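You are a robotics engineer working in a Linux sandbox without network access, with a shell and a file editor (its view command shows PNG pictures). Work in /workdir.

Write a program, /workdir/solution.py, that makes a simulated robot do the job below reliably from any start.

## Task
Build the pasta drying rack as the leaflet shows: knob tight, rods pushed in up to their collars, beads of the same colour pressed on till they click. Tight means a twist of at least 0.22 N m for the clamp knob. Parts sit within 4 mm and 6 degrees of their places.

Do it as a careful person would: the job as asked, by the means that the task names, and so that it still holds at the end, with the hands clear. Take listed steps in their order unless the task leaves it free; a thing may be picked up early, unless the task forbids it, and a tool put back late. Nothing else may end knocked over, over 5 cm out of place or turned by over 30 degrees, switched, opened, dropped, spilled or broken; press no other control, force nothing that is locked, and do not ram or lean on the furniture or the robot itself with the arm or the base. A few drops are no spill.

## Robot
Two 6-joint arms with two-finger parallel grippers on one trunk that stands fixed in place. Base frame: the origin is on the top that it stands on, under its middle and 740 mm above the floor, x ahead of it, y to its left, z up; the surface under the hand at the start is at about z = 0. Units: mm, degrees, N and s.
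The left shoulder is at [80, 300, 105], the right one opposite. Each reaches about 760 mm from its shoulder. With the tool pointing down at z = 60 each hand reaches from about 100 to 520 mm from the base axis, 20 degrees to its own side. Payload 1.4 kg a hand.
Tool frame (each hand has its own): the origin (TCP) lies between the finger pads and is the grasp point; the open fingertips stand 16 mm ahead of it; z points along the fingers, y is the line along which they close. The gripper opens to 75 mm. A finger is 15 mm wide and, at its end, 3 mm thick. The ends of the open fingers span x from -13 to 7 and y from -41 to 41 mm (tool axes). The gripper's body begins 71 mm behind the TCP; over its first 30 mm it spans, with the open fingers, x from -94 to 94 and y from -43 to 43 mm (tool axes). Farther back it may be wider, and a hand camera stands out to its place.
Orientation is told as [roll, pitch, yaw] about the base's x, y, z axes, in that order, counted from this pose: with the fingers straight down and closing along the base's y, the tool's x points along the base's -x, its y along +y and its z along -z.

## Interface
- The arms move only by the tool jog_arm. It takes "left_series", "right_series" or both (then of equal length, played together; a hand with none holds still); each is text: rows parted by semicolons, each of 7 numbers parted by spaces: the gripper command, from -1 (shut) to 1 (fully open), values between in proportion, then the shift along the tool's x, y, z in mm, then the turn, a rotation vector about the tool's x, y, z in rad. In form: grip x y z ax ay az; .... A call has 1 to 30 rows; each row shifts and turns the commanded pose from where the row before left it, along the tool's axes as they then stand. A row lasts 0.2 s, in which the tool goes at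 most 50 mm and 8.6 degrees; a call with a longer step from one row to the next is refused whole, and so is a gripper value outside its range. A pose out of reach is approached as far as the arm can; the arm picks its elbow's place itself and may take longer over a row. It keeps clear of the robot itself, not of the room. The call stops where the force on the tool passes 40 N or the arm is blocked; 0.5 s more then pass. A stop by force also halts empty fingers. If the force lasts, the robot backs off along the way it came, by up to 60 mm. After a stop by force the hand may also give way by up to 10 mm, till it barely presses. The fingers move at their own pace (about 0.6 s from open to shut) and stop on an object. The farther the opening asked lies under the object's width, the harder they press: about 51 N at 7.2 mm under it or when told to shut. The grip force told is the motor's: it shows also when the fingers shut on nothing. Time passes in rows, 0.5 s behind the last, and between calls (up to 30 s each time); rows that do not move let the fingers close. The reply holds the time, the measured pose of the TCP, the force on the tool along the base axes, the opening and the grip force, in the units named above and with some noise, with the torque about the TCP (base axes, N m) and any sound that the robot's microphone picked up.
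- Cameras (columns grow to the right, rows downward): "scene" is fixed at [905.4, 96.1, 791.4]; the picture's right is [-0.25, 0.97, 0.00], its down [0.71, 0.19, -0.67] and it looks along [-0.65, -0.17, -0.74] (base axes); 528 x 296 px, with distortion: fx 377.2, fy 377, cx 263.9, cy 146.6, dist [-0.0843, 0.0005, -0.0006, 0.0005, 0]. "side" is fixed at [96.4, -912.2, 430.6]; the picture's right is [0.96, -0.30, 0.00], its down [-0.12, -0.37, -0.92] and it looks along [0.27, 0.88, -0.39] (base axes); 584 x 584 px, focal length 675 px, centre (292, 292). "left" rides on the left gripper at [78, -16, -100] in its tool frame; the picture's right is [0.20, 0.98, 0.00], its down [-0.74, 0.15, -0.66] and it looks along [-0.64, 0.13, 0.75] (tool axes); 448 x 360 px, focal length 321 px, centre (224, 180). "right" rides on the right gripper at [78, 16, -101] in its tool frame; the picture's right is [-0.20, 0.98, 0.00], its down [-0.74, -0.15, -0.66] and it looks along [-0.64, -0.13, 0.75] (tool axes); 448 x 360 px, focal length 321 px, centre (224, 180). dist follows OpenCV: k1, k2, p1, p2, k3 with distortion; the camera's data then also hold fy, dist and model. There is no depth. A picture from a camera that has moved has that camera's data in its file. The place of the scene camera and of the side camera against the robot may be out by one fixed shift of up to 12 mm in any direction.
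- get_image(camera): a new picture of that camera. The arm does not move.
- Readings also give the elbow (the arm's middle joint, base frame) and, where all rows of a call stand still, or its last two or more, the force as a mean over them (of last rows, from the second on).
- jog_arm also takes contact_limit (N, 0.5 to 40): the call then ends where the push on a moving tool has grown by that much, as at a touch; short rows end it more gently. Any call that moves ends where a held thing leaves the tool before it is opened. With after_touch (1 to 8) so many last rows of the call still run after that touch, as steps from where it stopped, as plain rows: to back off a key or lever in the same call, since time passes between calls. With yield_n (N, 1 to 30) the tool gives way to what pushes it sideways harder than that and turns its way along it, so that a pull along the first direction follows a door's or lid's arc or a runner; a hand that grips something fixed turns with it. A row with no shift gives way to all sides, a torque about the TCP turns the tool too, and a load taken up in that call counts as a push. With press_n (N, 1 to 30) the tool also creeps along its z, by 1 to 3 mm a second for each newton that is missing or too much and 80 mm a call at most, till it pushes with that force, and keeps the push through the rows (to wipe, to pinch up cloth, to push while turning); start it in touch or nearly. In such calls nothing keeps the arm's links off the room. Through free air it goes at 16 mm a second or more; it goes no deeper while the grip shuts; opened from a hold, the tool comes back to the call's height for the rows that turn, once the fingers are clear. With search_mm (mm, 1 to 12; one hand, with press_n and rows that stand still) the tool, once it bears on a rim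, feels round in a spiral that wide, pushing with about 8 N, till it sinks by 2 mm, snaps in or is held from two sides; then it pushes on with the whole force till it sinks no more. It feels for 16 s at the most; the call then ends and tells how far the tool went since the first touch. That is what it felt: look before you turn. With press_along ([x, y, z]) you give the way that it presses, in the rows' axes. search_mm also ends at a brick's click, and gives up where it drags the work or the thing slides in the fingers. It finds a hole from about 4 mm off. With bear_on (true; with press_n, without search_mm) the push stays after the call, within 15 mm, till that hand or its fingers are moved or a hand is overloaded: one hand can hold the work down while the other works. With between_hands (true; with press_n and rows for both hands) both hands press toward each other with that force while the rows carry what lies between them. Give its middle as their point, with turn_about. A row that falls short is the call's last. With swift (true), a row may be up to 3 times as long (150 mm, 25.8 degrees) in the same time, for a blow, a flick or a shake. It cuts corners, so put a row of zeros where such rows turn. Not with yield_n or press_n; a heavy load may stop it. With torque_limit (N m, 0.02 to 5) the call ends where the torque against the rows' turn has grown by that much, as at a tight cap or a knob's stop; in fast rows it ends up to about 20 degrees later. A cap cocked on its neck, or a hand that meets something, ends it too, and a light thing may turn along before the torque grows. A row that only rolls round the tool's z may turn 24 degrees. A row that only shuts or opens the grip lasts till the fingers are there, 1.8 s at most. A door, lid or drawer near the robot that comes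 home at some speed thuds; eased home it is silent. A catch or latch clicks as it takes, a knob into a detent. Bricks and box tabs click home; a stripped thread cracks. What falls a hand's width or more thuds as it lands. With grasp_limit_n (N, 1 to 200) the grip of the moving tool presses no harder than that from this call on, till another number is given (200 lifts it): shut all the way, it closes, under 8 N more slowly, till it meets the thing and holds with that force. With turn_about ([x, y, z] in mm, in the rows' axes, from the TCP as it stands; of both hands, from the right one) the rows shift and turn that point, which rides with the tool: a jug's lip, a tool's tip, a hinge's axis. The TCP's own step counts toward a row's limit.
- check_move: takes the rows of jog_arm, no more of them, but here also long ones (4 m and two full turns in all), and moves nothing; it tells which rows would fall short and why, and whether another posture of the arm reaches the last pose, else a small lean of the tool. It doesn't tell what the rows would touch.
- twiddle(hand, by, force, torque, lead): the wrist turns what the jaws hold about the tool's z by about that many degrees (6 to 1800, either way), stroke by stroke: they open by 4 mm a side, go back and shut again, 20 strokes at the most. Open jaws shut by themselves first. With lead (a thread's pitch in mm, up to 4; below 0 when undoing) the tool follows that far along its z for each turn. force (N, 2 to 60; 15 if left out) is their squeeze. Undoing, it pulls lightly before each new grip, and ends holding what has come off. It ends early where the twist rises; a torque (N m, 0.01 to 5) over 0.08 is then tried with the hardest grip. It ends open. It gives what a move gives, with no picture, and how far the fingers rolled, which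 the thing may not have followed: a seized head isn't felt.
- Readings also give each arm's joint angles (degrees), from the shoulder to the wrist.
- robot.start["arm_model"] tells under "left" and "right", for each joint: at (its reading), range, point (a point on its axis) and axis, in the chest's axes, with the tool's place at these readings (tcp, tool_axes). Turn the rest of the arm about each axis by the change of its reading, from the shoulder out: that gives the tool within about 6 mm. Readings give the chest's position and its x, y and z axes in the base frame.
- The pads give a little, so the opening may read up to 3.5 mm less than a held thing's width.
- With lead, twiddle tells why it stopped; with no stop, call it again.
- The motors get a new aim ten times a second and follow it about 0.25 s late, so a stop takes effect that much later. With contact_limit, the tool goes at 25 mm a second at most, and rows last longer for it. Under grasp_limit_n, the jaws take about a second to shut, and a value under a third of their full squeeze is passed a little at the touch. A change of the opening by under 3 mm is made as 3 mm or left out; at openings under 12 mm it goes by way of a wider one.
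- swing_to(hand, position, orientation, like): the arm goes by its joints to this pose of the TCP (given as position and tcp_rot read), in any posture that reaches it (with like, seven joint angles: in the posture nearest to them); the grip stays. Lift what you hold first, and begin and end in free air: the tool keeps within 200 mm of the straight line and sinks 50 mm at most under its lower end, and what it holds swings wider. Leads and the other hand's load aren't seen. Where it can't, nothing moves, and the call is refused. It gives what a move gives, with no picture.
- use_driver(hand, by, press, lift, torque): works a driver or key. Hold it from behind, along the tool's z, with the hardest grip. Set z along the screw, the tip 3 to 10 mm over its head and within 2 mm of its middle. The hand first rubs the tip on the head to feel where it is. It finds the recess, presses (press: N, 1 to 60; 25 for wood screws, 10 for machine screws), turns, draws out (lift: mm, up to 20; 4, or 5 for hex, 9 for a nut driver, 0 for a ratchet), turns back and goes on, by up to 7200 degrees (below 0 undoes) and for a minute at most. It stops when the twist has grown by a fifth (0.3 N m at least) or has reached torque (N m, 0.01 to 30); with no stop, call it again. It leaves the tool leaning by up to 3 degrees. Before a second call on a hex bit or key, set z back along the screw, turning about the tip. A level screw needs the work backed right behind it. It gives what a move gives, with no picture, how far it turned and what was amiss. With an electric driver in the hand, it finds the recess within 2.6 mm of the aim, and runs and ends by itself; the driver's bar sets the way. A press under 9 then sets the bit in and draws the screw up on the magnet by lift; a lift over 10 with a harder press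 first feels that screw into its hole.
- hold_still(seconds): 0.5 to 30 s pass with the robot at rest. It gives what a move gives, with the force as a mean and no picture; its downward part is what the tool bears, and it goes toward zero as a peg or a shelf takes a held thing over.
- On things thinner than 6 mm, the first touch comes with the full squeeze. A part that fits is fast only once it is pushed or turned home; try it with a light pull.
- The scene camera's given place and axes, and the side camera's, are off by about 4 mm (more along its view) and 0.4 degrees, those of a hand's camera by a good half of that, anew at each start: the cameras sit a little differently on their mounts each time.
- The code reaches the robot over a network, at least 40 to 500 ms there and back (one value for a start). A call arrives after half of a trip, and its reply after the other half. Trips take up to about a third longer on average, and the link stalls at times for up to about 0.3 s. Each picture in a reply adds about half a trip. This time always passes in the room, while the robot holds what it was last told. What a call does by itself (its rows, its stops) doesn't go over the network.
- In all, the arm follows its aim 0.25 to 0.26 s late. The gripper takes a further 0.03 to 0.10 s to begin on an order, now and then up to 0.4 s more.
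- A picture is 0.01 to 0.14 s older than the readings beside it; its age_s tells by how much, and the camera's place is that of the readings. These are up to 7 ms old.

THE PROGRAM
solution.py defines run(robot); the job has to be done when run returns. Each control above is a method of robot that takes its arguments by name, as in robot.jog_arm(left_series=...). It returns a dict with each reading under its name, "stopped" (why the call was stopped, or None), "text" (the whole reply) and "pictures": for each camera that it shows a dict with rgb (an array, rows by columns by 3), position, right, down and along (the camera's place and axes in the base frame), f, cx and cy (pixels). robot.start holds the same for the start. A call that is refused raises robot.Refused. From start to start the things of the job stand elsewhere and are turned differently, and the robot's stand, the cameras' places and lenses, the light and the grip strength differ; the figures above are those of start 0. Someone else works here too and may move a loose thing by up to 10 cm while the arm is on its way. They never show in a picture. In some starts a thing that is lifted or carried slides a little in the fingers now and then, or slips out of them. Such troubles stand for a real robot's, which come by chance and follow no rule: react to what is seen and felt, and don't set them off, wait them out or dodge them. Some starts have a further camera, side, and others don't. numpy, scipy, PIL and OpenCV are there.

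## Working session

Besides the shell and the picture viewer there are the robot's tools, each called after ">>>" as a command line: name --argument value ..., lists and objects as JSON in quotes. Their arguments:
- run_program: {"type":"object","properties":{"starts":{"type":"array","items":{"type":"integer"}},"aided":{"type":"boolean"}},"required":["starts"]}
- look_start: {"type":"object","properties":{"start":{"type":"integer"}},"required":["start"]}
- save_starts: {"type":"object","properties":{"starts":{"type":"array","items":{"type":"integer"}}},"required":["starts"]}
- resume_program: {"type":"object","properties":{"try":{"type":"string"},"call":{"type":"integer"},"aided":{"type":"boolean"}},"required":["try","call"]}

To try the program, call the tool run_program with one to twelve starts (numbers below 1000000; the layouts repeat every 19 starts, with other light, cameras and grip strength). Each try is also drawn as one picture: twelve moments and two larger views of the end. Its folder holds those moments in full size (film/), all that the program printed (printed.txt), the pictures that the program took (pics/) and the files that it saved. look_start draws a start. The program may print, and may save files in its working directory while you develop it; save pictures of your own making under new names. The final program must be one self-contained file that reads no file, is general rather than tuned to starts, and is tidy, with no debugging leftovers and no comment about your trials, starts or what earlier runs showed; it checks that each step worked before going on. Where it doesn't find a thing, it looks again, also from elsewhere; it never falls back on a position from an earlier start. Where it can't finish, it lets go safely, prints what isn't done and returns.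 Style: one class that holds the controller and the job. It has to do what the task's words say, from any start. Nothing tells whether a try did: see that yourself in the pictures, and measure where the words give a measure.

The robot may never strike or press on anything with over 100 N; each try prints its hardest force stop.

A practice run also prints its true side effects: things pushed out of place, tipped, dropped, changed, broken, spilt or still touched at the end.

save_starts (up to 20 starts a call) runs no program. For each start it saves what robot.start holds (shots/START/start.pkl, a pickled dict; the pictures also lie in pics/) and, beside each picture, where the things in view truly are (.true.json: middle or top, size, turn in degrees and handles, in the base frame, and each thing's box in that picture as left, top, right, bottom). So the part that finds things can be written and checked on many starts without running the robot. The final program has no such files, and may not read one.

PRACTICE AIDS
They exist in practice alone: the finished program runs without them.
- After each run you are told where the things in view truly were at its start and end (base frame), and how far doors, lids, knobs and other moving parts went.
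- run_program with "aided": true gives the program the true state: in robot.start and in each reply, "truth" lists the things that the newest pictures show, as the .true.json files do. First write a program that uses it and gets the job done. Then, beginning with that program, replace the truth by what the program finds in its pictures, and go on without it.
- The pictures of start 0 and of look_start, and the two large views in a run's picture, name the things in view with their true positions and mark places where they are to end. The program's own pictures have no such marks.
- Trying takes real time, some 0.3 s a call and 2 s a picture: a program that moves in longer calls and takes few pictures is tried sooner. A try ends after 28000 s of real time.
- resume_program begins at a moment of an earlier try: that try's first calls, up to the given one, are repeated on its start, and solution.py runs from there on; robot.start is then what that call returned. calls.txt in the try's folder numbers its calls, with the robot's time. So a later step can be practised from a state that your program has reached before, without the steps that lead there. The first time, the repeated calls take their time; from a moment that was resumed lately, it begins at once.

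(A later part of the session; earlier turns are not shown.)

```bash
cd /workdir && wc -l src/*.py && cat src/i_fit.py
```

```text
   334 src/a_geom.py
   184 src/b_vision.py
   238 src/c_parts.py
   118 src/d_arm.py
   296 src/e_see.py
   270 src/f_move.py
   116 src/g_find.py
   179 src/h_hands.py
   228 src/i_fit.py
   228 src/j_job.py
     4 src/z_run.py
  2195 total

    # ------------------------------------------------------------ fitting a part

    def off_seat(self, name):
        """Where a part's tip is against its seat, in its parent's axes."""
        seat = SEATS[name]
        return apply(inv(self.place(seat.parent)) @ self.place(name), seat.tip) - apply(seat.local, seat.tip)

    def short_of_seat(self, name):
        return -self.off_seat(name) @ SEATS[name].way

    def near_seat(self, name, short, aside):
        return self.short_of_seat(name) < short and np.linalg.norm(np.cross(self.off_seat(name), SEATS[name].way)) < aside

    def way_in(self, name):
        """The direction in which a part goes to its seat."""
        return self.place(SEATS[name].parent)[:3, :3] @ SEATS[name].way

    def leave_in(self, name, short=0.0):
        """Notes that a part sits on its parent, so far short of its seat. One that lies level in its hole may slide."""
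        seat = SEATS[name]
        self.fitted.add(name)
        self.put(name, seat.parent, shifted(seat.local, -short * seat.way), kind_of(name).play)
        self.things[name].freedom = doubt(20 * abs(seat.way[1]) * Y, 0)

    def renew_rack(self, but=None):
        """Finds the base if it is lost, and sets its estimate back on the table and the post's and beam's into their seats."""
        self.locate("base")
        self.loosen("base", doubt(1, (1, 1, 0.5)))
        T = self.place("base")
        self.expect("base", None, flat(*T[:2, 3], 0, yaw_of(T)), doubt((50, 50, 0.2), (0.05, 0.05, 50)))
        for name in self.fitted & {"post", "beam"} - {but}:
            yaw = np.clip(yaw_of(self.things[name].local), -3, 3)
            self.put(name, SEATS[name].parent, SEATS[name].local @ flat(0, 0, 0, yaw), kind_of(name).play)

    def allow_for_play(self):
        """Work on the rods rocks the rack and turns the beam in its play."""
        if "knob" in self.fitted:
            self.loosen("base", doubt((0.4, 0.4, 0.1), (0.4, 0.4, 0.2)))
            self.loosen("beam", doubt(0.1, (0.1, 0.1, 0.8)))

    def tool_at(self, name, local, back, aside=0):
        """The tool's pose with its part a length back from the seat."""
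        seat = SEATS[name]
        return self.tool_for(name, self.place(seat.parent) @ shifted(local, aside - back * seat.way))

    def bring(self, name):
        """Takes a part to just before its seat. Gives the hand, and the seat as it suits that hand."""
        self.renew_rack()
        hand = self.fetch(name)
        self.make_room(hand)
        _, local = self.best_seat(hand, name, inv(self.things[name].local))
        need(local is not None and self.travel(hand, self.tool_at(name, local, SEATS[name].over + HOVER)),
             f"there is no way to the seat of the {name}")
        return hand, local

    def take_hold(self, name, better=()):
        """Takes hold of a part that is in its hole, by one of the better grasps if it can. Gives the hand and the seat."""
        kind, seat = kind_of(name), SEATS[name]
        choices = [(*self.best_reach(hand, name, self.place(name), grasp), hand, 0.7 * rank)
                   for (rank, grasp), hand in product(enumerate([*better, *kind.grasps]), kind.hands)]
        _, grasp, hand, _ = min(choices, key=lambda choice: choice[0] + choice[3])
        need(grasp is not None, f"the {name} is out of reach")
        self.allow_for_play()
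        self.grip(hand, name, grasp)
        self.expect(name, seat.parent, shifted(seat.local, -self.short_of_seat(name) * seat.way),
                    doubt(0.5 + 20 * np.abs(seat.way), 1 + 50 * np.abs(seat.way)))
        return hand, seat.local

    def watch(self, hand, name, local):
        """Posts the other hand's camera where it sees the parent while the part goes in."""
        seat, extra = SEATS[name], []
        for back in np.linspace(0, seat.over, 3):
            T = self.tool_at(name, local, back)
            q = self.aim(hand, T)
            extra += self.load(hand, T) + ([] if q is None else self.bodies(hand, q))
        points, distance, toward, lean = seat.watch
        toward *= np.sign(self.arms[hand].foot[1])
        self.go_see(OTHER[hand], apply(self.place(seat.parent), points), distance, toward, lean, 125, extra)

    def sight(self, hand, name):
        """Looks at a held part and its parent with both hands' cameras."""
        parent = SEATS[name].parent
        self.allow_for_play()
        seen = [self.look(eye, *self.rack_with(parent), name) for eye in (OTHER[hand], hand)]
        if not any(view[parent] for view in seen):
            self.things["base"].lost = True
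            need(False, f"the {parent} is not where it was")
        need(any(view[name] for view in seen), f"the {name} does not show in the fingers")

    def advance(self, hand, name, local, probe, aside):
        """Takes a part in as deep as the probe. Tells whether it has kept up with the hand's command."""
        back = SEATS[name].depth - probe
        self.move(hand, self.tool_at(name, local, back, aside), 3 if probe < 30 else 6)
        if self.short_of_seat(name) < back + 4.5 and probe < 30 and back:
            self.sight(hand, name)
        return self.short_of_seat(name) < back + 4.5

    def line_up(self, hand, name, local, aside):
        """Takes a held part's tip to just before its hole, or so far aside of that."""
        seat = SEATS[name]
        self.sight(hand, name)
        self.weigh(hand)
        for _ in range(3):
            self.move(hand, self.tool_at(name, local, seat.depth + 3.5, aside), 4)
            self.weigh(hand)
            if np.linalg.norm(np.cross(seat.way, self.off_seat(name) - aside)) < 1.2:
                break

    def enter(self, hand, name, local):
        """Finds the way in for a held part: straight on, or else by rubbing it on the rim, here and there."""
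        seat = SEATS[name]
        if seat.over > seat.depth:
            self.sight(hand, name)
            self.move(hand, self.tool_at(name, local, seat.depth + 10), 6)
        for attempt, aside in enumerate([0, 0, 0, *3 * ring(seat.way, 4)]):
            self.line_up(hand, name, local, aside)
            if attempt:
                self.move(hand, self.tool_at(name, local, seat.depth, aside), 3)
                self.rub(hand, name, 2 if seat.way[2] else 1.5, 2.5)
                aside = self.off_seat(name) + self.short_of_seat(name) * seat.way
            if self.advance(hand, name, local, seat.probes[0], aside):
                tip, along = adjoint(pose(seat.tip)), np.abs(seat.way @ local[:3, :3])
                self.expect(name, seat.parent, shifted(local, -self.short_of_seat(name) * seat.way),
                            tip @ doubt(0.7 + 50 * along, 50) @ tip.T)
                return
            self.move(hand, self.tool_at(name, local, seat.depth + 9, aside), 5)
        need(False, f"the {name} found no way in")

    def rub(self, hand, name, force, reach=0.0):
        """Presses a caught part on lightly and sweeps its tip to and fro, in a new direction each time, so that it slips in.

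        The sweeps just overcome the friction and go on by the reach; meanwhile the part wiggles about its way."""
        arm, way = self.arms[hand], self.way_in(name)
        tip, (first, second), poses = apply(self.things[name].local, SEATS[name].tip), ring(way, 4)[:2], []
        for turn in np.r_[0, np.linspace(0, np.pi, 57)]:
            side = np.sin(8 * turn) * (np.cos(turn) * first + np.sin(turn) * second)
            arm.push = flex(arm, arm.q, force * (way + 1.1 * side), point=tip)
            wiggle = spin(way, SEATS[name].wiggle * np.sin(19 * turn))
            T = turned(chain(arm, arm.q + arm.sag + arm.push)[0], wiggle, apply(arm.reading, tip))
            poses.append(shifted(T, reach * side))
        self.drive({hand: poses})
        self.loosen("base", doubt((1.5, 1.5, 0), (0, 0, 0.7)))

    def work_in(self, hand, name, local):
        """Takes an entered part on, stage by stage. Where it catches or binds, it is eased back and lined up anew."""
        seat = SEATS[name]
        for before, probe in zip(seat.probes, seat.probes[1:]):
            caught, attempt = probe < 30, 0
            while self.short_of_seat(name) > seat.depth - probe and not self.advance(hand, name, local, probe, 0):
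                attempt += 1
                need(attempt < 8, f"the {name} is stuck in its hole")
                back = seat.depth - before + 2 if caught else self.short_of_seat(name) + 2
                aside = self.random.normal(size=2) @ ring(seat.way, 4)[:2] * 0.3 * (attempt - 1)
                self.move(hand, self.tool_at(name, local, back, aside), 4)
                if attempt % 2 == 0 or not caught:
                    self.sight(hand, name)
                    self.move(hand, self.tool_at(name, local, back, aside), 4)
                if caught:
                    self.weigh(hand)
                    self.move(hand, self.tool_at(name, local, back - 3, aside), 3)
                    self.rub(hand, name, min(1 + 0.25 * attempt, 2))

    def insert(self, name):
        """Gets a part into its hole, as deep as it goes without a push. Gives the hand and the seat."""
        entered = name in self.fitted
        hand, local = self.take_hold(name) if entered else self.bring(name)
        self.watch(hand, name, local)
        if not entered:
            self.enter(hand, name, local)
        self.work_in(hand, name, local)
        return hand, local

    def push_home(self, hand, local):
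        """Pushes the part in a hand home, checks that it is, and lets go."""
        name = self.arms[hand].held
        for more in (0, 1, 2):
            self.move(hand, self.tool_at(name, local, 0), 5, (SEATS[name].force + more) * self.way_in(name))
            self.sight(hand, name)
            if self.short_of_seat(name) < 2:
                break
        need(self.short_of_seat(name) < 3, f"the {name} did not go home")
        self.release(hand)

    def release(self, hand, short=0.0):
        """Lets go of a part that sits so far short of its seat."""
        name = self.arms[hand].held
        self.leave_in(name, short)
        self.let_go(hand, kind_of(name).opening)

    def is_home(self, name):
        """Looks whether a fitted part sits in its seat."""
        self.renew_rack(name)
        self.allow_for_play()
        self.loosen(name, doubt(3 * np.abs(SEATS[name].way), 0))
        for hand in kind_of(name).hands:
            self.make_room(hand)
            if self.go_see(hand, apply(self.place(name), -20 * SEATS[name].way), 240, None, 20):
                if self.see_or_lose(hand, name):
                    return self.short_of_seat(name) < 3
        need(False, f"the {name} can't be seen in its seat")

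    def fit(self, name):
        if name not in self.fitted or not self.is_home(name):
            self.push_home(*self.insert(name))

    def draw_off(self, hand, name):
        """Draws a part back from its seat in short steps, which keep the pull light. Tells whether it came."""
        stalls = 0
        while self.short_of_seat(name) < SEATS[name].over + HOVER - 5 and stalls < 3:
            before = self.short_of_seat(name)
            self.move(hand, shifted(self.place(hand), -10 * self.way_in(name)), 5)
            stalls += self.short_of_seat(name) < before + 4
        return stalls < 3

    def recover(self):
        """After a failed attempt: ends any push, draws a loose part off its seat and takes the hands off the rack."""
        self.drive({hand: self.commands(hand, [self.place(hand)], 10) for hand in HANDS})
        for name, hand in self.holdings().items():
            seat = SEATS[name]
            if name not in self.fitted and self.near_seat(name, seat.over + 5, 25):
                if not seat.way[2] and self.near_seat(name, seat.stays, 6) or not self.draw_off(hand, name):
                    self.fitted.add(name)
        for hand, arm in self.arms.items():
            if arm.held in self.fitted:
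                self.release(hand, max(self.short_of_seat(arm.held), 0))
            elif not arm.held and self.clearance(hand, arm.q, self.solids(), 8) < 8:
                self.let_go(hand, 18 * (arm.grip == -1))
```

```bash
cd /workdir && cat src/j_job.py src/z_run.py
```

```text
    # ------------------------------------------------------------ the job

    def rack_trouble(self, base, limit):
        """How awkward the rest of the job is with the base at a pose; infinite over the limit."""
        obstacles = [(self.things[name].shape, self.place(name)) for name in ("leaflet", "mast") if self.known(name)]
        post = base @ SEATS["post"].local
        beam, total = post @ SEATS["beam"].local, 0
        parents = {"red rod": beam, "red bead": beam @ SEATS["red rod"].local, "blue rod": beam,
                   "blue bead": beam @ SEATS["blue rod"].local, "beam": post}
        for name, parent in parents.items():
            kind, least = kind_of(name), limit - total
            for (rank, grasp), hand in product(enumerate(kind.grasps), kind.hands):
                least = min(least, 0.7 * rank + self.best_seat(hand, name, grasp, least - 0.7 * rank, parent, obstacles)[0])
            total += least
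            if total >= limit - 1e-6:
                return np.inf
        return total

    def slide_way(self, goal):
        """Poses of the base, from where it is to a goal, along which it touches nothing; or None."""
        start, shape = self.place("base"), self.things["base"].shape
        others = self.solids(["base", *self.fitted])

        def room(T):
            return min(gap_between((shape, shifted(T, -2 * Z)), body, 10) for body in others)

        least = min(room(start), 6) - 0.5
        for corner in (blend(start, goal, 0.5), pose(goal[:3, 3], start[:3, :3]), pose(start[:3, 3], goal[:3, :3])):
            way = paced([start, corner, goal], 15)
            if room(goal) > 7 and all(room(T) > least for T in way):
                return way
        return None

    def best_base_way(self):
        """The way to a place where both hands can work on the rack; empty if the base is well enough where it is."""
        start = self.place("base")
        best = (self.rack_trouble(start, GOOD_RACK), [])
        if np.isfinite(best[0]):
            return []
        goals = [flat(x, y, 0, yaw) for x, y, yaw in grid(range(230, 400, 20), range(-90, 31, 20), range(-10, 26, 7))]
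        best = (3 * GOOD_RACK, [])
        for effort, i in sorted((size_of(offset(start, goal)) @ (0.03, 0.05), i) for i, goal in enumerate(goals)):
            if effort + EASIEST_RACK > best[0]:
                break
            way = self.slide_way(goals[i])
            if way:
                best = min(best, (effort + self.rack_trouble(goals[i], best[0] - effort), way), key=lambda choice: choice[0])
        return best[1]

    def drag_base(self, way):
        """Takes the post and slides the base along as much of a way as one grasp allows."""
        kind, post, best = kind_of("post"), self.things["post"].local, (0, 0, None, None)
        for hand, same, (rank, grasp) in product(HANDS, kind.sames, enumerate(kind.grasps)):
            obstacles, cost, count = self.obstacles(hand, ["post", "base", OTHER[hand]]), 0, 0
            if self.trouble(hand, [self.place("post") @ same @ grasp @ pose(-APPROACH * Z)], obstacles, 60) < 8:
                for T in way:
                    cost = max(cost, strain(self.arms[hand], T @ post @ same @ grasp)
                               + self.trouble(hand, [T @ post @ same @ grasp], obstacles, 60))
                    if cost > 8:
                        break
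                    count += 1
            best = max(best, (count, -cost - rank, hand, same @ grasp), key=lambda choice: choice[:2])
        count, _, hand, grasp = best
        need(count, "no hand can move the base")
        self.grip(hand, "post", grasp)
        held = inv(self.place("base")) @ self.place(hand)
        for first in range(0, count, 4):
            part = way[first:min(first + 4, count)]
            step = part[-1][:3, 3] - (self.place(hand) @ inv(held))[:3, 3]
            force = DRAG_FORCE * unit(step * (1, 1, 0)) * min(np.linalg.norm(step) / 20, 1) * (first + 4 < count)
            self.drive({hand: self.commands(hand, [T @ held for T in part], 8, force, point=inv(held)[:3, 3])})
        T = self.place(hand) @ inv(held)
        self.put_lying("base", flat(*T[:2, 3], 0, yaw_of(T)), 4, 3)
        self.release(hand)
        self.see_or_lose(hand, "post")

    def place_base(self):
        """Slides the base, where that is needed, till its length points away from the robot and there is room round it."""
        for _ in range(4):
            self.locate("base")
            if abs(wrap(yaw_of(self.place("base")) - 10)) > 90:
                self.put_lying("base", self.place("base") @ flat(0, 0, 0, 180), 2, 1)
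            way = self.best_base_way()
            if not way or (size_of(offset(way[0], way[-1])) < (15, 6)).all():
                return
            self.drag_base(way)

    def fit_beam(self):
        if "beam" not in self.fitted and "beam" not in self.holdings():
            self.place_base()
        self.fit("beam")

    def start_knob(self):
        """Sets the knob on the stud."""
        if "knob" not in self.fitted:
            hand, local = self.insert("knob")
            self.move(hand, self.tool_at("knob", local, KNOB_TRAVEL), 5, -SEATS["knob"].force * Z)
            self.release(hand, KNOB_TRAVEL)

    def knob_tool(self, yaw):
        return flat(*self.place("knob")[:3, 3], yaw) @ kind_of("knob").grasps[0]

    def knob_stroke(self):
        """The hand with the widest stroke on the knob, and the stroke's compass directions, clockwise."""
        strokes = []
        for hand, arm in self.arms.items():
            obstacles = self.obstacles(hand, [OTHER[hand], "post", "disc", "knob"])
            yaws = bearing(arm, self.place("knob")[:3, 3]) + np.arange(55, -56, -10)
            free = [self.trouble(hand, [self.knob_tool(yaw)], obstacles, 50) < 3 for yaw in yaws]
            strokes += [(hand, [yaw for yaw, _ in run]) for good, run in groupby(zip(yaws, free), lambda entry: entry[1]) if good]
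        need(strokes, "no hand can turn the knob")
        return max(strokes, key=lambda stroke: len(stroke[1]))

    def twist_on_knob(self, hand, reply):
        lever = (self.place(hand) - self.place("knob"))[:3, 3] / 1000
        return reply[hand + "_moment"][2] + np.cross(lever, self.arms[hand].force)[2]

    def swivel(self, hand, yaw, pace=45.0, force=(0, 0, 0), **options):
        """Turns the tool about the knob's axis to a compass direction."""
        turns = yaw + np.linspace(wrap(heading_of(self.place(hand)) - yaw), 0, 12)
        return self.drive({hand: self.commands(hand, [self.knob_tool(turn) for turn in turns], pace, force)}, **options)

    def wring(self, hand, yaws):
        """Turns the knob on in small steps, through one stroke at the most. Tells whether it is tight."""
        for yaw in np.arange(yaws[0] - 4, yaws[-1], -4):
            reply = self.move(hand, self.knob_tool(yaw), 20, -5 * Z)
            if self.twist_on_knob(hand, reply) > TIGHT and self.twist_on_knob(hand, self.pause(hand, 3)) > TIGHT:
                return True
        return False

    def tighten_knob(self):
        """Turns the knob down stroke by stroke, and from the first resistance on in small steps till it is tight."""
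        self.renew_rack()
        hand, yaws = self.knob_stroke()
        knob, middle, snug, tight = self.things["knob"], np.mean(yaws), False, False
        self.make_room(hand)
        self.set_gap(hand, 48)
        need(self.travel(hand, self.knob_tool(middle) @ pose(-40 * Z)), "there is no way to the knob")
        for stroke in range(45):
            if stroke % 4 == 0 or snug:
                self.loosen("knob", doubt((0, 0, 0.7), 0))
                self.see_or_lose(hand, "knob")
            self.weigh(hand)
            if stroke == 0:
                self.move(hand, self.knob_tool(middle), 10)
            self.swivel(hand, yaws[0])
            self.settle(hand, self.knob_tool(yaws[0]), within=1.5, tries=1)
            self.set_gap(hand, 0)
            need(abs(self.arms[hand].gap - kind_of("knob").widths[0]) < 3, "the jaws missed the knob")
            if snug:
                tight = self.wring(hand, yaws)
            else:
                snug = not self.swivel(hand, yaws[-1], 40, -3 * Z * (stroke < 5), torque_limit=0.3)["done"]
            sunk = wrap(yaws[0] - heading_of(self.place(hand))) / 360 * KNOB_PITCH
            knob.local = shifted(knob.local, -min(sunk, max(self.short_of_seat("knob"), 0)) * Z)
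            if snug or stroke < 5:
                self.move(hand, self.place(hand))
            self.set_gap(hand, 48)
            if tight:
                break
        self.swivel(hand, middle)
        self.move(hand, self.place(hand) @ pose(-40 * Z), 10)
        need(tight, "the knob does not get tight")
        need(self.is_home("knob"), "the knob is stuck above the disc")

    def press_bead(self, name, rod):
        """Presses the bead and its rod together, one in each hand, till it clicks."""
        way, tools = self.place(rod)[:3, 1], {hand: self.place(hand) for hand in HANDS}
        points = {"left": self.things[name].local[:3, 3], "right": np.zeros(3)}
        clicked = False
        for force in (3, 7, *range(11, SEATS[name].force + 1, 3)):
            reply = self.drive({hand: self.commands(hand, [tools[hand]], 5, sign * force * way, point=points[hand])
                                for hand, sign in (("left", -1), ("right", 1))})
            clicked = any(sound in str(reply.get("heard")) for sound in ("click", "snap"))
            if clicked or not reply["done"] or max(size_of(offset(tools[hand], self.place(hand)))[0] for hand in HANDS) > 18:
                break
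        self.drive({hand: self.commands(hand, [tools[hand]], 8) for hand in HANDS})
        need(clicked, f"the {name} did not click")

    def fit_bead(self, name):
        rod = SEATS[name].parent
        if name not in self.fitted:
            hand, local = self.bring(name)
            steady = self.take_hold(rod, STEADYING)
            self.enter(hand, name, local)
            self.press_bead(name, rod)
            self.release(hand)
            self.push_home(*steady)

    def put_down(self):
        """Lays down whatever the hands still hold; it then has to be looked for anew."""
        for name in self.holdings():
            self.lay_anew(name, list(product(HANDS, kind_of(name).holds)))
            self.things[name].lost = True

    def give_up(self):
        self.recover()
        self.put_down()

    def attempt(self, step, *arguments):
        """Tries a step several times, from other sides and in tighter postures. Tells whether it has worked."""
        for count, self.swerve in enumerate((0, 0, 20, -20, 35, -35, 10, -10)):
            self.guard = SELF_GUARDS[count > 1]
            try:
                if count:
                    self.recover()
                if count in (3, 6):
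                    self.put_down()
                step(*arguments)
                return True
            except (RuntimeError, self.robot.Refused) as error:
                print("Trouble:", error)
        return False

    def build(self):
        rods, beads = ([f"{colour} {kind}" for colour in COLOURS] for kind in ("rod", "bead"))
        steps = [("finding the parts", self.survey), ("post", self.fit, "post"), ("beam", self.fit_beam),
                 ("disc", self.fit, "disc"), ("knob", self.start_knob), ("tightening the knob", self.tighten_knob),
                 *((rod, self.fit, rod) for rod in rods), *((bead, self.fit_bead, bead) for bead in beads),
                 *((f"last check of the {rod}", self.fit, rod) for rod in rods)]
        while steps and self.attempt(*steps[0][1:]):
            del steps[0]
        if steps:
            print("Not done:", ", ".join(step[0] for step in steps))
            self.attempt(self.give_up)
        for hand in HANDS:
            self.attempt(self.park, hand)


def run(robot):
    RackBuilder(robot).build()
```

```bash
cd /workdir && cat src/e_see.py src/g_find.py
```

```text
# ---------------------------------------------------------------- the controller and the job

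MODEL_DOUBT = doubt(0.2, 0.15)
LEAST_MATCH, LEAST_WORTH = 0.45, 0.45
SURPRISE = 25.0
MOST_TROUBLE, GOOD_RACK, EASIEST_RACK = 40.0, 20.0, 10.0
FREE_FORCE, DRAG_FORCE, TIGHT = 5.0, 4.0, 0.46
STANDS = ("tray", "holder")
REGIONS = {"base": ((300, 0), 220), "tray": ((320, 230), 160), "holder": ((320, -300), 160), "leaflet": ((450, 0), 160)}


class RackBuilder:
    """Keeps one joint estimate of the arms' errors, the cameras and the parts, and builds the rack with it."""

    def __init__(self, robot):
        self.robot, self.random, self.swerve, self.guard = robot, np.random.default_rng(0), 0, SELF_GUARDS[0]
        self.spread, self.things, self.arms, self.fitted = np.zeros((0, 0)), {}, {}, set()
        for hand in HANDS:
            self.arms[hand] = new_arm(robot.start["arm_model"][hand], np.array(robot.start["chest position"]))
            self.arms[hand].slot = self.add_unknowns(np.diag(JOINT_DOUBTS.ravel() ** 2))
            self.arms[hand].shift_slot = self.add_unknowns(np.eye(3) * 40 ** 2)
        self.read(robot.start)
        for hand, arm in self.arms.items():
            self.expect(hand, None, arm.reading, doubt(3, 50))
            arm.command = arm.reading
            arm.mount = inv(arm.reading) @ new_view(robot.start["pictures"][hand]).T
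            self.add_thing(hand + " camera", new_shape())
            self.put(hand + " camera", hand, arm.mount, doubt(2.5, 0.25))
            self.add_thing(hand + " fingers", finger_outline())
            self.put(hand + " fingers", hand, np.eye(4), doubt(0.15, 0.1))
        self.add_thing("scene camera", new_shape())
        self.put("scene camera", None, new_view(robot.start["pictures"]["scene"]).T, doubt(9, 0.45))
        self.add_thing("mast", tube_shape((30, 0, 0), (-20, 0, 400), 45))
        self.put("mast", None, np.eye(4), doubt(0, 0))
        self.add_thing("tray", tray_shape(), 9)
        self.add_thing("holder", holder_shape(), 9)
        self.add_thing("leaflet", leaflet_shape(), 10, roughness=15)
        self.add_thing("base", base_shape(), 9)
        self.add_thing("post", post_shape(), 6)
        self.add_thing("beam", beam_shape(), 6)
        self.add_thing("disc", disc_shape())
        self.add_thing("knob", knob_shape())
        for colour in HOLES:
            self.add_thing(colour + " rod", rod_shape(colour))
            self.add_thing(colour + " bead", bead_shape(colour))

    # ------------------------------------------------------------ the estimate

    def add_unknowns(self, spread):
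        first = len(self.spread)
        self.spread = block_diag(self.spread, spread)
        return slice(first, len(self.spread))

    def add_thing(self, name, shape, step=4, roughness=1.0):
        """A search for the thing tries places a step apart; its freedom tells how it may move unnoticed."""
        self.things[name] = SimpleNamespace(shape=shape, step=step, roughness=roughness, parent=None, local=None, lost=False,
                                            freedom=np.zeros((6, 6)), slot=self.add_unknowns(np.zeros((6, 6))))

    def known(self, name):
        thing = self.things[name]
        return thing.local is not None and not thing.lost and (thing.parent not in self.things or self.known(thing.parent))

    def put(self, name, parent, local, spread):
        """Starts a thing's estimate anew, as a pose on its parent (a hand, another thing or the table)."""
        thing = self.things[name]
        thing.parent, thing.local, thing.lost = parent, local, False
        self.spread[thing.slot] = self.spread[:, thing.slot] = 0
        self.spread[thing.slot, thing.slot] = spread

    def put_lying(self, name, T, shift, turn, give=(0.3, 0.1)):
        """Starts the estimate of a thing that lies loose, with doubts about its place and its turn."""
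        self.put(name, None, T, level_doubt(T, (shift, shift, give[0]), (give[1], give[1], turn)))
        self.things[name].freedom = level_doubt(T, (30, 30, 0.3), (0.1, 0.1, 12)) * (name not in STANDS)

    def loosen(self, name, spread):
        slot = self.things[name].slot
        self.spread[slot, slot] += spread

    def place(self, name):
        """Where a hand's tool or a thing truly is."""
        if name is None:
            return np.eye(4)
        if name in self.arms:
            return self.arms[name].true
        return self.place(self.things[name].parent) @ self.things[name].local

    def motions(self, name):
        """How a hand or thing moves in the base frame with each of the unknowns."""
        slopes = np.zeros((6, len(self.spread)))
        if name in self.arms:
            slopes[:, self.arms[name].slot] = self.arms[name].slopes
            slopes[:3, self.arms[name].shift_slot] = np.eye(3)
        elif name is not None:
            slopes = self.motions(self.things[name].parent)
            slopes[:, self.things[name].slot] += adjoint(self.place(name))
        return slopes

    def slopes_between(self, frame, name):
        """How a thing moves against a frame with each of the unknowns, along its own axes."""
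        return adjoint(inv(self.place(name))) @ (self.motions(name) - self.motions(frame))

    def spread_between(self, frame, name):
        slopes = self.slopes_between(frame, name)
        return slopes @ self.spread @ slopes.T

    def refresh(self, hand):
        arm = self.arms[hand]
        factors = error_factors(arm, arm.q)
        T, points, axes, _ = chain(arm, arm.q + (arm.errors * factors).sum(0))
        twists = np.radians(np.c_[np.cross(points + arm.shift, axes), axes].T)
        arm.true = shifted(T, arm.shift)
        arm.slopes = (twists[:, None] * factors).reshape(6, -1)

    def learn(self, slopes, information, pull):
        """One Kalman step; pull is the measured difference times its information."""
        shared = self.spread @ slopes.T
        gain = shared @ np.linalg.inv(np.eye(6) + information @ slopes @ shared)
        change = gain @ pull
        self.spread = self.spread - gain @ information @ shared.T
        self.spread = (self.spread + self.spread.T) / 2
        for thing in self.things.values():
            if thing.local is not None:
                thing.local = nudge(thing.local, change[thing.slot])
        for hand, arm in self.arms.items():
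            arm.errors = arm.errors + change[arm.slot].reshape(arm.errors.shape)
            arm.shift = arm.shift + change[arm.shift_slot]
            self.refresh(hand)

    def expect(self, name, frame, local, spread):
        """Takes it as measured that a thing lies at a pose in a frame."""
        information = np.linalg.inv(spread)
        miss = offset(self.place(name), self.place(frame) @ local)
        self.learn(self.slopes_between(frame, name), information, information @ miss)

    def attach(self, name, parent):
        """From now on the thing moves with this parent."""
        thing, change = self.things[name], np.eye(len(self.spread))
        change[thing.slot] = self.slopes_between(parent, name)
        thing.parent, thing.local = parent, inv(self.place(parent)) @ self.place(name)
        self.spread = change @ self.spread @ change.T

    def note_posture(self, hand, reading, near):
        """Takes in a new reading of the tool; joints that have turned sit anew in their backlash."""
        arm = self.arms[hand]
        q = solve_joints(arm, reading, near)
        q = near if q is None else q
        turn = q - arm.q
        arm.play = np.clip(arm.play + turn / 0.15, -1, 1)
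        kept = np.ones(len(self.spread))
        kept[arm.slot][-6:] = np.exp(-np.abs(turn) / 3)
        arm.errors[-1] *= kept[arm.slot][-6:]
        self.spread *= np.outer(kept, kept)
        self.spread[arm.slot, arm.slot] += np.diag((1 - kept[arm.slot] ** 2) * JOINT_DOUBTS.ravel() ** 2)
        arm.q, arm.reading = q, reading
        self.refresh(hand)

    def read(self, reply):
        for hand, arm in self.arms.items():
            self.note_posture(hand, tool_reading(reply, hand), np.array(reply[hand + "_joint angles"])[arm.joints])
            arm.gap, arm.force = reply[hand + "_finger_gap"], np.array(reply[hand + "_force"])
        return reply

    # ------------------------------------------------------------ seeing

    def picture(self, hand):
        view = new_view(self.robot.get_image(camera=hand)["pictures"][hand])
        arm, other = self.arms[hand], OTHER[hand]
        view.camera, view.hand, view.reading, view.q = hand + " camera", hand, view.T @ inv(arm.mount), arm.q
        view.fingers, view.bodies = hand_shape(round(arm.gap), False), self.bodies(other, self.arms[other].q)
        return self.recall(view)

    def recall(self, view):
        """Sets the estimate to the posture in which a view was taken."""
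        if view.hand:
            self.note_posture(view.hand, view.reading, view.q)
        view.T = self.place(view.camera)
        return view

    def holdings(self):
        return {arm.held: hand for hand, arm in self.arms.items() if arm.held}

    def solids(self, but=()):
        return [(thing.shape, self.place(name)) for name, thing in self.things.items()
                if name not in but and self.known(name) and thing.shape.solids]

    def blockers(self, view, name):
        """All that may hide a thing in a view."""
        if not self.things[name].shape.solids:
            return [(*body, 0.7) for body in self.solids()]
        own = [(view.fingers, view.T @ inv(self.things[view.camera].local))] if view.hand else []
        return [(*body, 0.7) for body in self.solids([name]) + view.bodies + own]

    def track(self, view, name, guess=None, least=LEAST_MATCH):
        """Fits a thing near its expected pose. Tells whether it is there, or None if the view doesn't show it."""
        thing, expected, spread = self.things[name], self.place(name), self.spread_between(view.camera, name)
        blockers = self.blockers(view, name)
        starts = [expected] if guess is None else [guess, expected]
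        edges = outline(view, thing.shape, starts[0], blockers)
        if len(edges.points) < 20 or np.ptp(edges.pixels, axis=0).max() < 14:
            return None
        slopes = edge_slopes(view, expected, edges)
        blur = np.sqrt(((slopes @ spread) * slopes).sum(1).mean())
        room = 4 * spread + doubt(0.8, 0.6)
        if blur > 2.5:
            steps = self.random.multivariate_normal(np.zeros(6), spread * min(1, 8 / blur) ** 2, 5)
            starts += [nudge(starts[0], step) for step in steps]
        fit = best_fit(view, thing.shape, starts, expected, room, blockers, int(np.clip(3 + 2 * blur, 4, 12)))
        if fit and fit.match < 0.65 and thing.parent and thing.freedom.any():
            starts = [nudge(expected, step) for step in self.random.multivariate_normal(np.zeros(6), thing.freedom, 40)]
            slid = best_fit(view, thing.shape, starts, expected, room + thing.freedom, blockers, 9)
            if slid and slid.match > max(fit.match + 0.15, 0.6) and slid.count > 0.6 * fit.count:
                fit, room = slid, room + thing.freedom
        if fit is None or fit.match < least:
            return False
        step = offset(expected, fit.T)
        noise = thing.roughness ** 2 * MODEL_DOUBT + sight_doubt(view, fit) + doubt(*0.1 * size_of(step))
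        if surprise(step, spread + noise) > SURPRISE:
            if surprise(step, spread + noise + thing.freedom) < SURPRISE:
                self.loosen(name, thing.freedom)
            else:
                noise = noise + np.outer(step, step)
        soften = np.linalg.inv(np.eye(6) + fit.information @ noise)
        pull = (fit.information + np.linalg.inv(room)) @ step
        self.learn(self.slopes_between(view.camera, name), soften @ fit.information, soften @ pull)
        view.T, thing.lost = self.place(view.camera), False
        return True

    def ground(self, point, but=None):
        """The heights on which a thing at a point of the base frame may rest: two where it is near an edge."""
        levels = []
        for name, top in (("base", BASE_TOP), ("tray", TRAY_TOP), ("holder", HOLDER_TOP)):
            if name != but and self.known(name):
                beyond = (np.abs(apply(inv(self.place(name)), point)) - self.things[name].shape.high)[:2].max()
                if beyond < -10:
                    return [top]
                levels += [top] * int(beyond < 10)
        return levels + [0.0]

    def judge(self, views, name, T, give):
        """How well the views show a thing that lies about at T, and its fit in each of them."""
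        fits, shape = [], self.things[name].shape
        for view in views:
            sway = adjoint(inv(T)) @ view.sway
            spread = sway @ self.spread @ sway.T + level_doubt(T, (6, 6, give[0]), (give[1], give[1], 400 / shape.radius))
            fits.append(fit_edges(view, shape, T, T, spread, self.blockers(view, name), 9))
        shown = [fit for fit in fits if fit]
        if not shown:
            return 0, fits
        colours = np.concatenate([fit.colours for fit in shown])
        worth = np.average([fit.match for fit in shown], weights=[fit.count for fit in shown])
        share = min(sum(fit.edges.share for fit in shown), 1)
        return worth * min(share / 0.3, 1) * share ** 0.15 * (1 - 0.5 * (1 - colours).sum() / (len(colours) + 3)), fits

    def guess_places(self, views, name, rest, centre, reach, levels, count):
        """The likeliest poses of a thing that lies in one way, on one of the levels, within reach of a centre."""
        thing, guesses = self.things[name], []
        for view, level in product(views, levels):
            if rest.level in (None, level):
                poses = [flat(0, 0, level, turn) @ rest.T for turn in rest.turns]
                guesses += [(score, T) for score, T in search_places(view, thing.shape, poses, centre, reach, thing.step)
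                            if score > 0.08 and (len(levels) == 1 or level in self.ground(apply(T, thing.shape.centre), name))]
        guesses = [T for _, T in sorted(guesses, key=lambda guess: -guess[0])[:count]]
        return guesses + [turned(T, spin(Z, turn), apply(T, thing.shape.centre)) for T in guesses[:2] for turn in rest.twins]

    def find(self, views, name, centre, reach, levels=(0,), rests=None):
        """Searches views for a thing that lies in its usual way or in one of the given ones."""
        rests = rests or rests_of(name)[:1]
        for view in views:
            view.sway = self.motions(self.recall(view).camera)
        verdicts = [(*self.judge(views, name, T, rest.give), T, rest) for rest in rests
                    for T in self.guess_places(views, name, rest, centre, reach, levels, 8 if rest is rests[0] else 4)]
        worth, fits, T, rest = max(verdicts, default=(0, None, None, None), key=lambda entry: (
            entry[0] - LEAST_WORTH - 0.015 * entry[3].give[0]) * sum(fit.count for fit in entry[1] if fit))
        if worth < LEAST_WORTH:
            return False
        sightings = sorted(((view, inv(view.T) @ fit.T, fit.match * fit.count) for view, fit in zip(views, fits) if fit),
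                           key=lambda sighting: -sighting[2])
        self.put_lying(name, T, 30, 12, rest.give)
        for view, local, _ in sightings:
            self.track(self.recall(view), name, view.T @ local)
        return True

    def behold(self, hand):
        """Takes a picture and improves the estimate by the near stands that it shows."""
        view = self.picture(hand)
        for name in filter(self.known, STANDS):
            if np.linalg.norm((self.place(name) - view.T)[:3, 3]) < 430:
                self.track(view, name)
        return view

    def look(self, hand, *names):
        """Takes a picture, follows the named things and those in the hands in it, and tells which it saw."""
        view = self.behold(hand)
        return {name: self.known(name) and self.track(view, name) for name in dict.fromkeys([*names, *self.holdings()])}

    # ------------------------------------------------------------ finding the things

    def lookout(self, hand, turn):
        """A posture high up and near the arm's foot, turned toward the other arm."""
        arm = self.arms[hand]
        turn *= -np.sign(arm.foot[1])
        return solve_joints(arm, pose(arm.foot + spin(Z, turn) @ (190, 0, 205), heading(turn, 11)))

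    def scene_shot(self):
        """A picture of the fixed camera, and the bodies of the arms in it."""
        return (self.robot.get_image(camera="scene")["pictures"]["scene"],
                [body for hand, arm in self.arms.items() for body in self.bodies(hand, arm.q)])

    def look_round(self):
        """Lifts the hands and turns them over the table. Gives the fixed camera's view and each hand's views."""
        shots, views = [self.scene_shot()], {hand: [] for hand in HANDS}
        for hand, arm in self.arms.items():
            if arm.reading[2, 3] < 190:
                self.move(hand, pose((*arm.reading[:2, 3], 230), heading(0, 28)), 30)
            self.swing(hand, [arm.q, self.lookout(hand, -25)])
        for hand, arm in self.arms.items():
            for turn in (58, 30, 0):
                self.swing(hand, [arm.q, self.lookout(hand, turn - abs(self.swerve) / 3)])
                views[hand].append(self.picture(hand))
                if turn == 58:
                    shots.append(self.scene_shot())
        overview = new_view(patched(shots))
        overview.camera, overview.hand, overview.bodies = "scene camera", None, []
        return overview, views

    def survey(self):
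        """Finds the trays, the leaflet and the parts, and learns the arms' errors on the way."""
        overview, views = self.look_round()
        self.take_bearings(overview, views)
        for name in (*STANDS, "base"):
            self.locate(name)
        rods = self.views_of("right", self.place("holder"), ((None, 5, 0, 0), (50, 15, 0, 0), (-35, 15, 0, 0)))
        parts = self.views_of("left", self.place("tray"), ((None, 5, -30, 0), (-50, 15, 0, -40), (20, 15, 40, 0)))
        self.find_parts(rods, parts)

    def views_of(self, hand, T, ways):
        views = []
        for toward, lean, x, y in ways:
            if self.go_see(hand, apply(T, (x, y, 20)), 285, toward, lean, 140):
                views.append(self.picture(hand))
        return views

    def take_bearings(self, overview, views):
        for name in ("base", "tray", "holder"):
            self.find([overview], name, *REGIONS[name])
        for hand in HANDS:
            names = [name for name in ("base", "tray") if self.known(name)]
            need(names, "neither the base nor the tray shows in the overview")
            for view in views[hand]:
                self.track(self.recall(view), hand + " fingers")
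            tilt = pose(R=search_tilt(views[hand], [(self.things[name].shape, self.place(name)) for name in names]))
            guesses = [{name: inv(view.T @ tilt) @ self.place(name) for name in names} for view in views[hand]]
            for view, guess in zip(views[hand], guesses):
                for name in names:
                    self.track(self.recall(view), name, view.T @ guess[name], 0.6)
        both = views["left"] + views["right"]
        for name, region in REGIONS.items():
            if not self.known(name):
                self.find(both, name, *region)
        if self.known("tray"):
            self.find(views["left"], "post", self.place("tray")[:3, 3], 130, [TRAY_TOP])

    def find_parts(self, rods, parts):
        holder = self.place("holder")
        in_holder = new_rest(RESTS["rod"][0].T[2, 3], yaw_of(holder) + np.array([-3, 0, 3]))
        for colour in HOLES:
            self.find(rods, colour + " rod", holder[:3, 3], 100, [HOLDER_TOP], [in_holder])
        for view in rods:
            self.track(self.recall(view), "holder")
        if not self.known("post"):
            self.find(parts, "post", self.place("tray")[:3, 3], 130, [TRAY_TOP])
        for name in ("beam", *(colour + " bead" for colour in HOLES), "disc", "knob"):
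            self.find(parts, name, self.place("tray")[:3, 3], 140, [TRAY_TOP])
        for view in parts:
            self.track(self.recall(view), "tray")

    def search_at(self, views, name, spot, reach):
        """Searches views for a thing that lies near a spot in any way."""
        levels = {level for step in grid(*[(-reach, 0, reach)] * 2, 0) for level in self.ground(spot + step, name)}
        rests = rests_of(name)
        if name == "base" and self.things[name].local is not None:
            rests = [new_rest(0, yaw_of(self.place(name)) + np.arange(-80, 90, 10), level=0)]
        return self.find(views, name, spot, reach, sorted(levels | {0}), rests)

    def locate(self, name):
        """Searches for a thing whose place isn't known: where it was last, and from there on over the whole table."""
        thing = self.things[name]
        if self.known(name):
            return
        last = self.place(name if thing.local is not None else "tray" if self.known("tray") else "right")[:3, 3] * (1, 1, 0)
        spots = sorted(grid(range(150, 620, 150), range(-450, 451, 150), 0), key=lambda spot: np.linalg.norm(spot - last))
        for spot in [last, *spots]:
            hands = sorted(HANDS, key=lambda hand: (bool(self.arms[hand].held), np.linalg.norm(self.arms[hand].foot - spot)))
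            for hand in hands:
                self.make_room(hand)
                if self.go_see(hand, spot + 20 * Z, 320, None, 5, 130):
                    views = [self.behold(hand)]
                    if self.search_at(views, name, spot, 150) and (name not in SEATS or self.look_closer(hand, views, name)):
                        return
                    break
        need(False, f"the {name} is nowhere to be seen")

    def look_closer(self, hand, views, name):
        """Makes sure of a part that has just been found, and of how it lies, from another side."""
        thing, first = self.things[name], self.place(name)
        middle = apply(first, thing.shape.centre)
        if self.go_see(hand, middle, 190 + thing.shape.radius, bearing(self.arms[hand], middle) + 35, 15, 125):
            thing.lost = True
            return self.search_at([*views, self.behold(hand)], name, first[:3, 3], 30)
        return True
```

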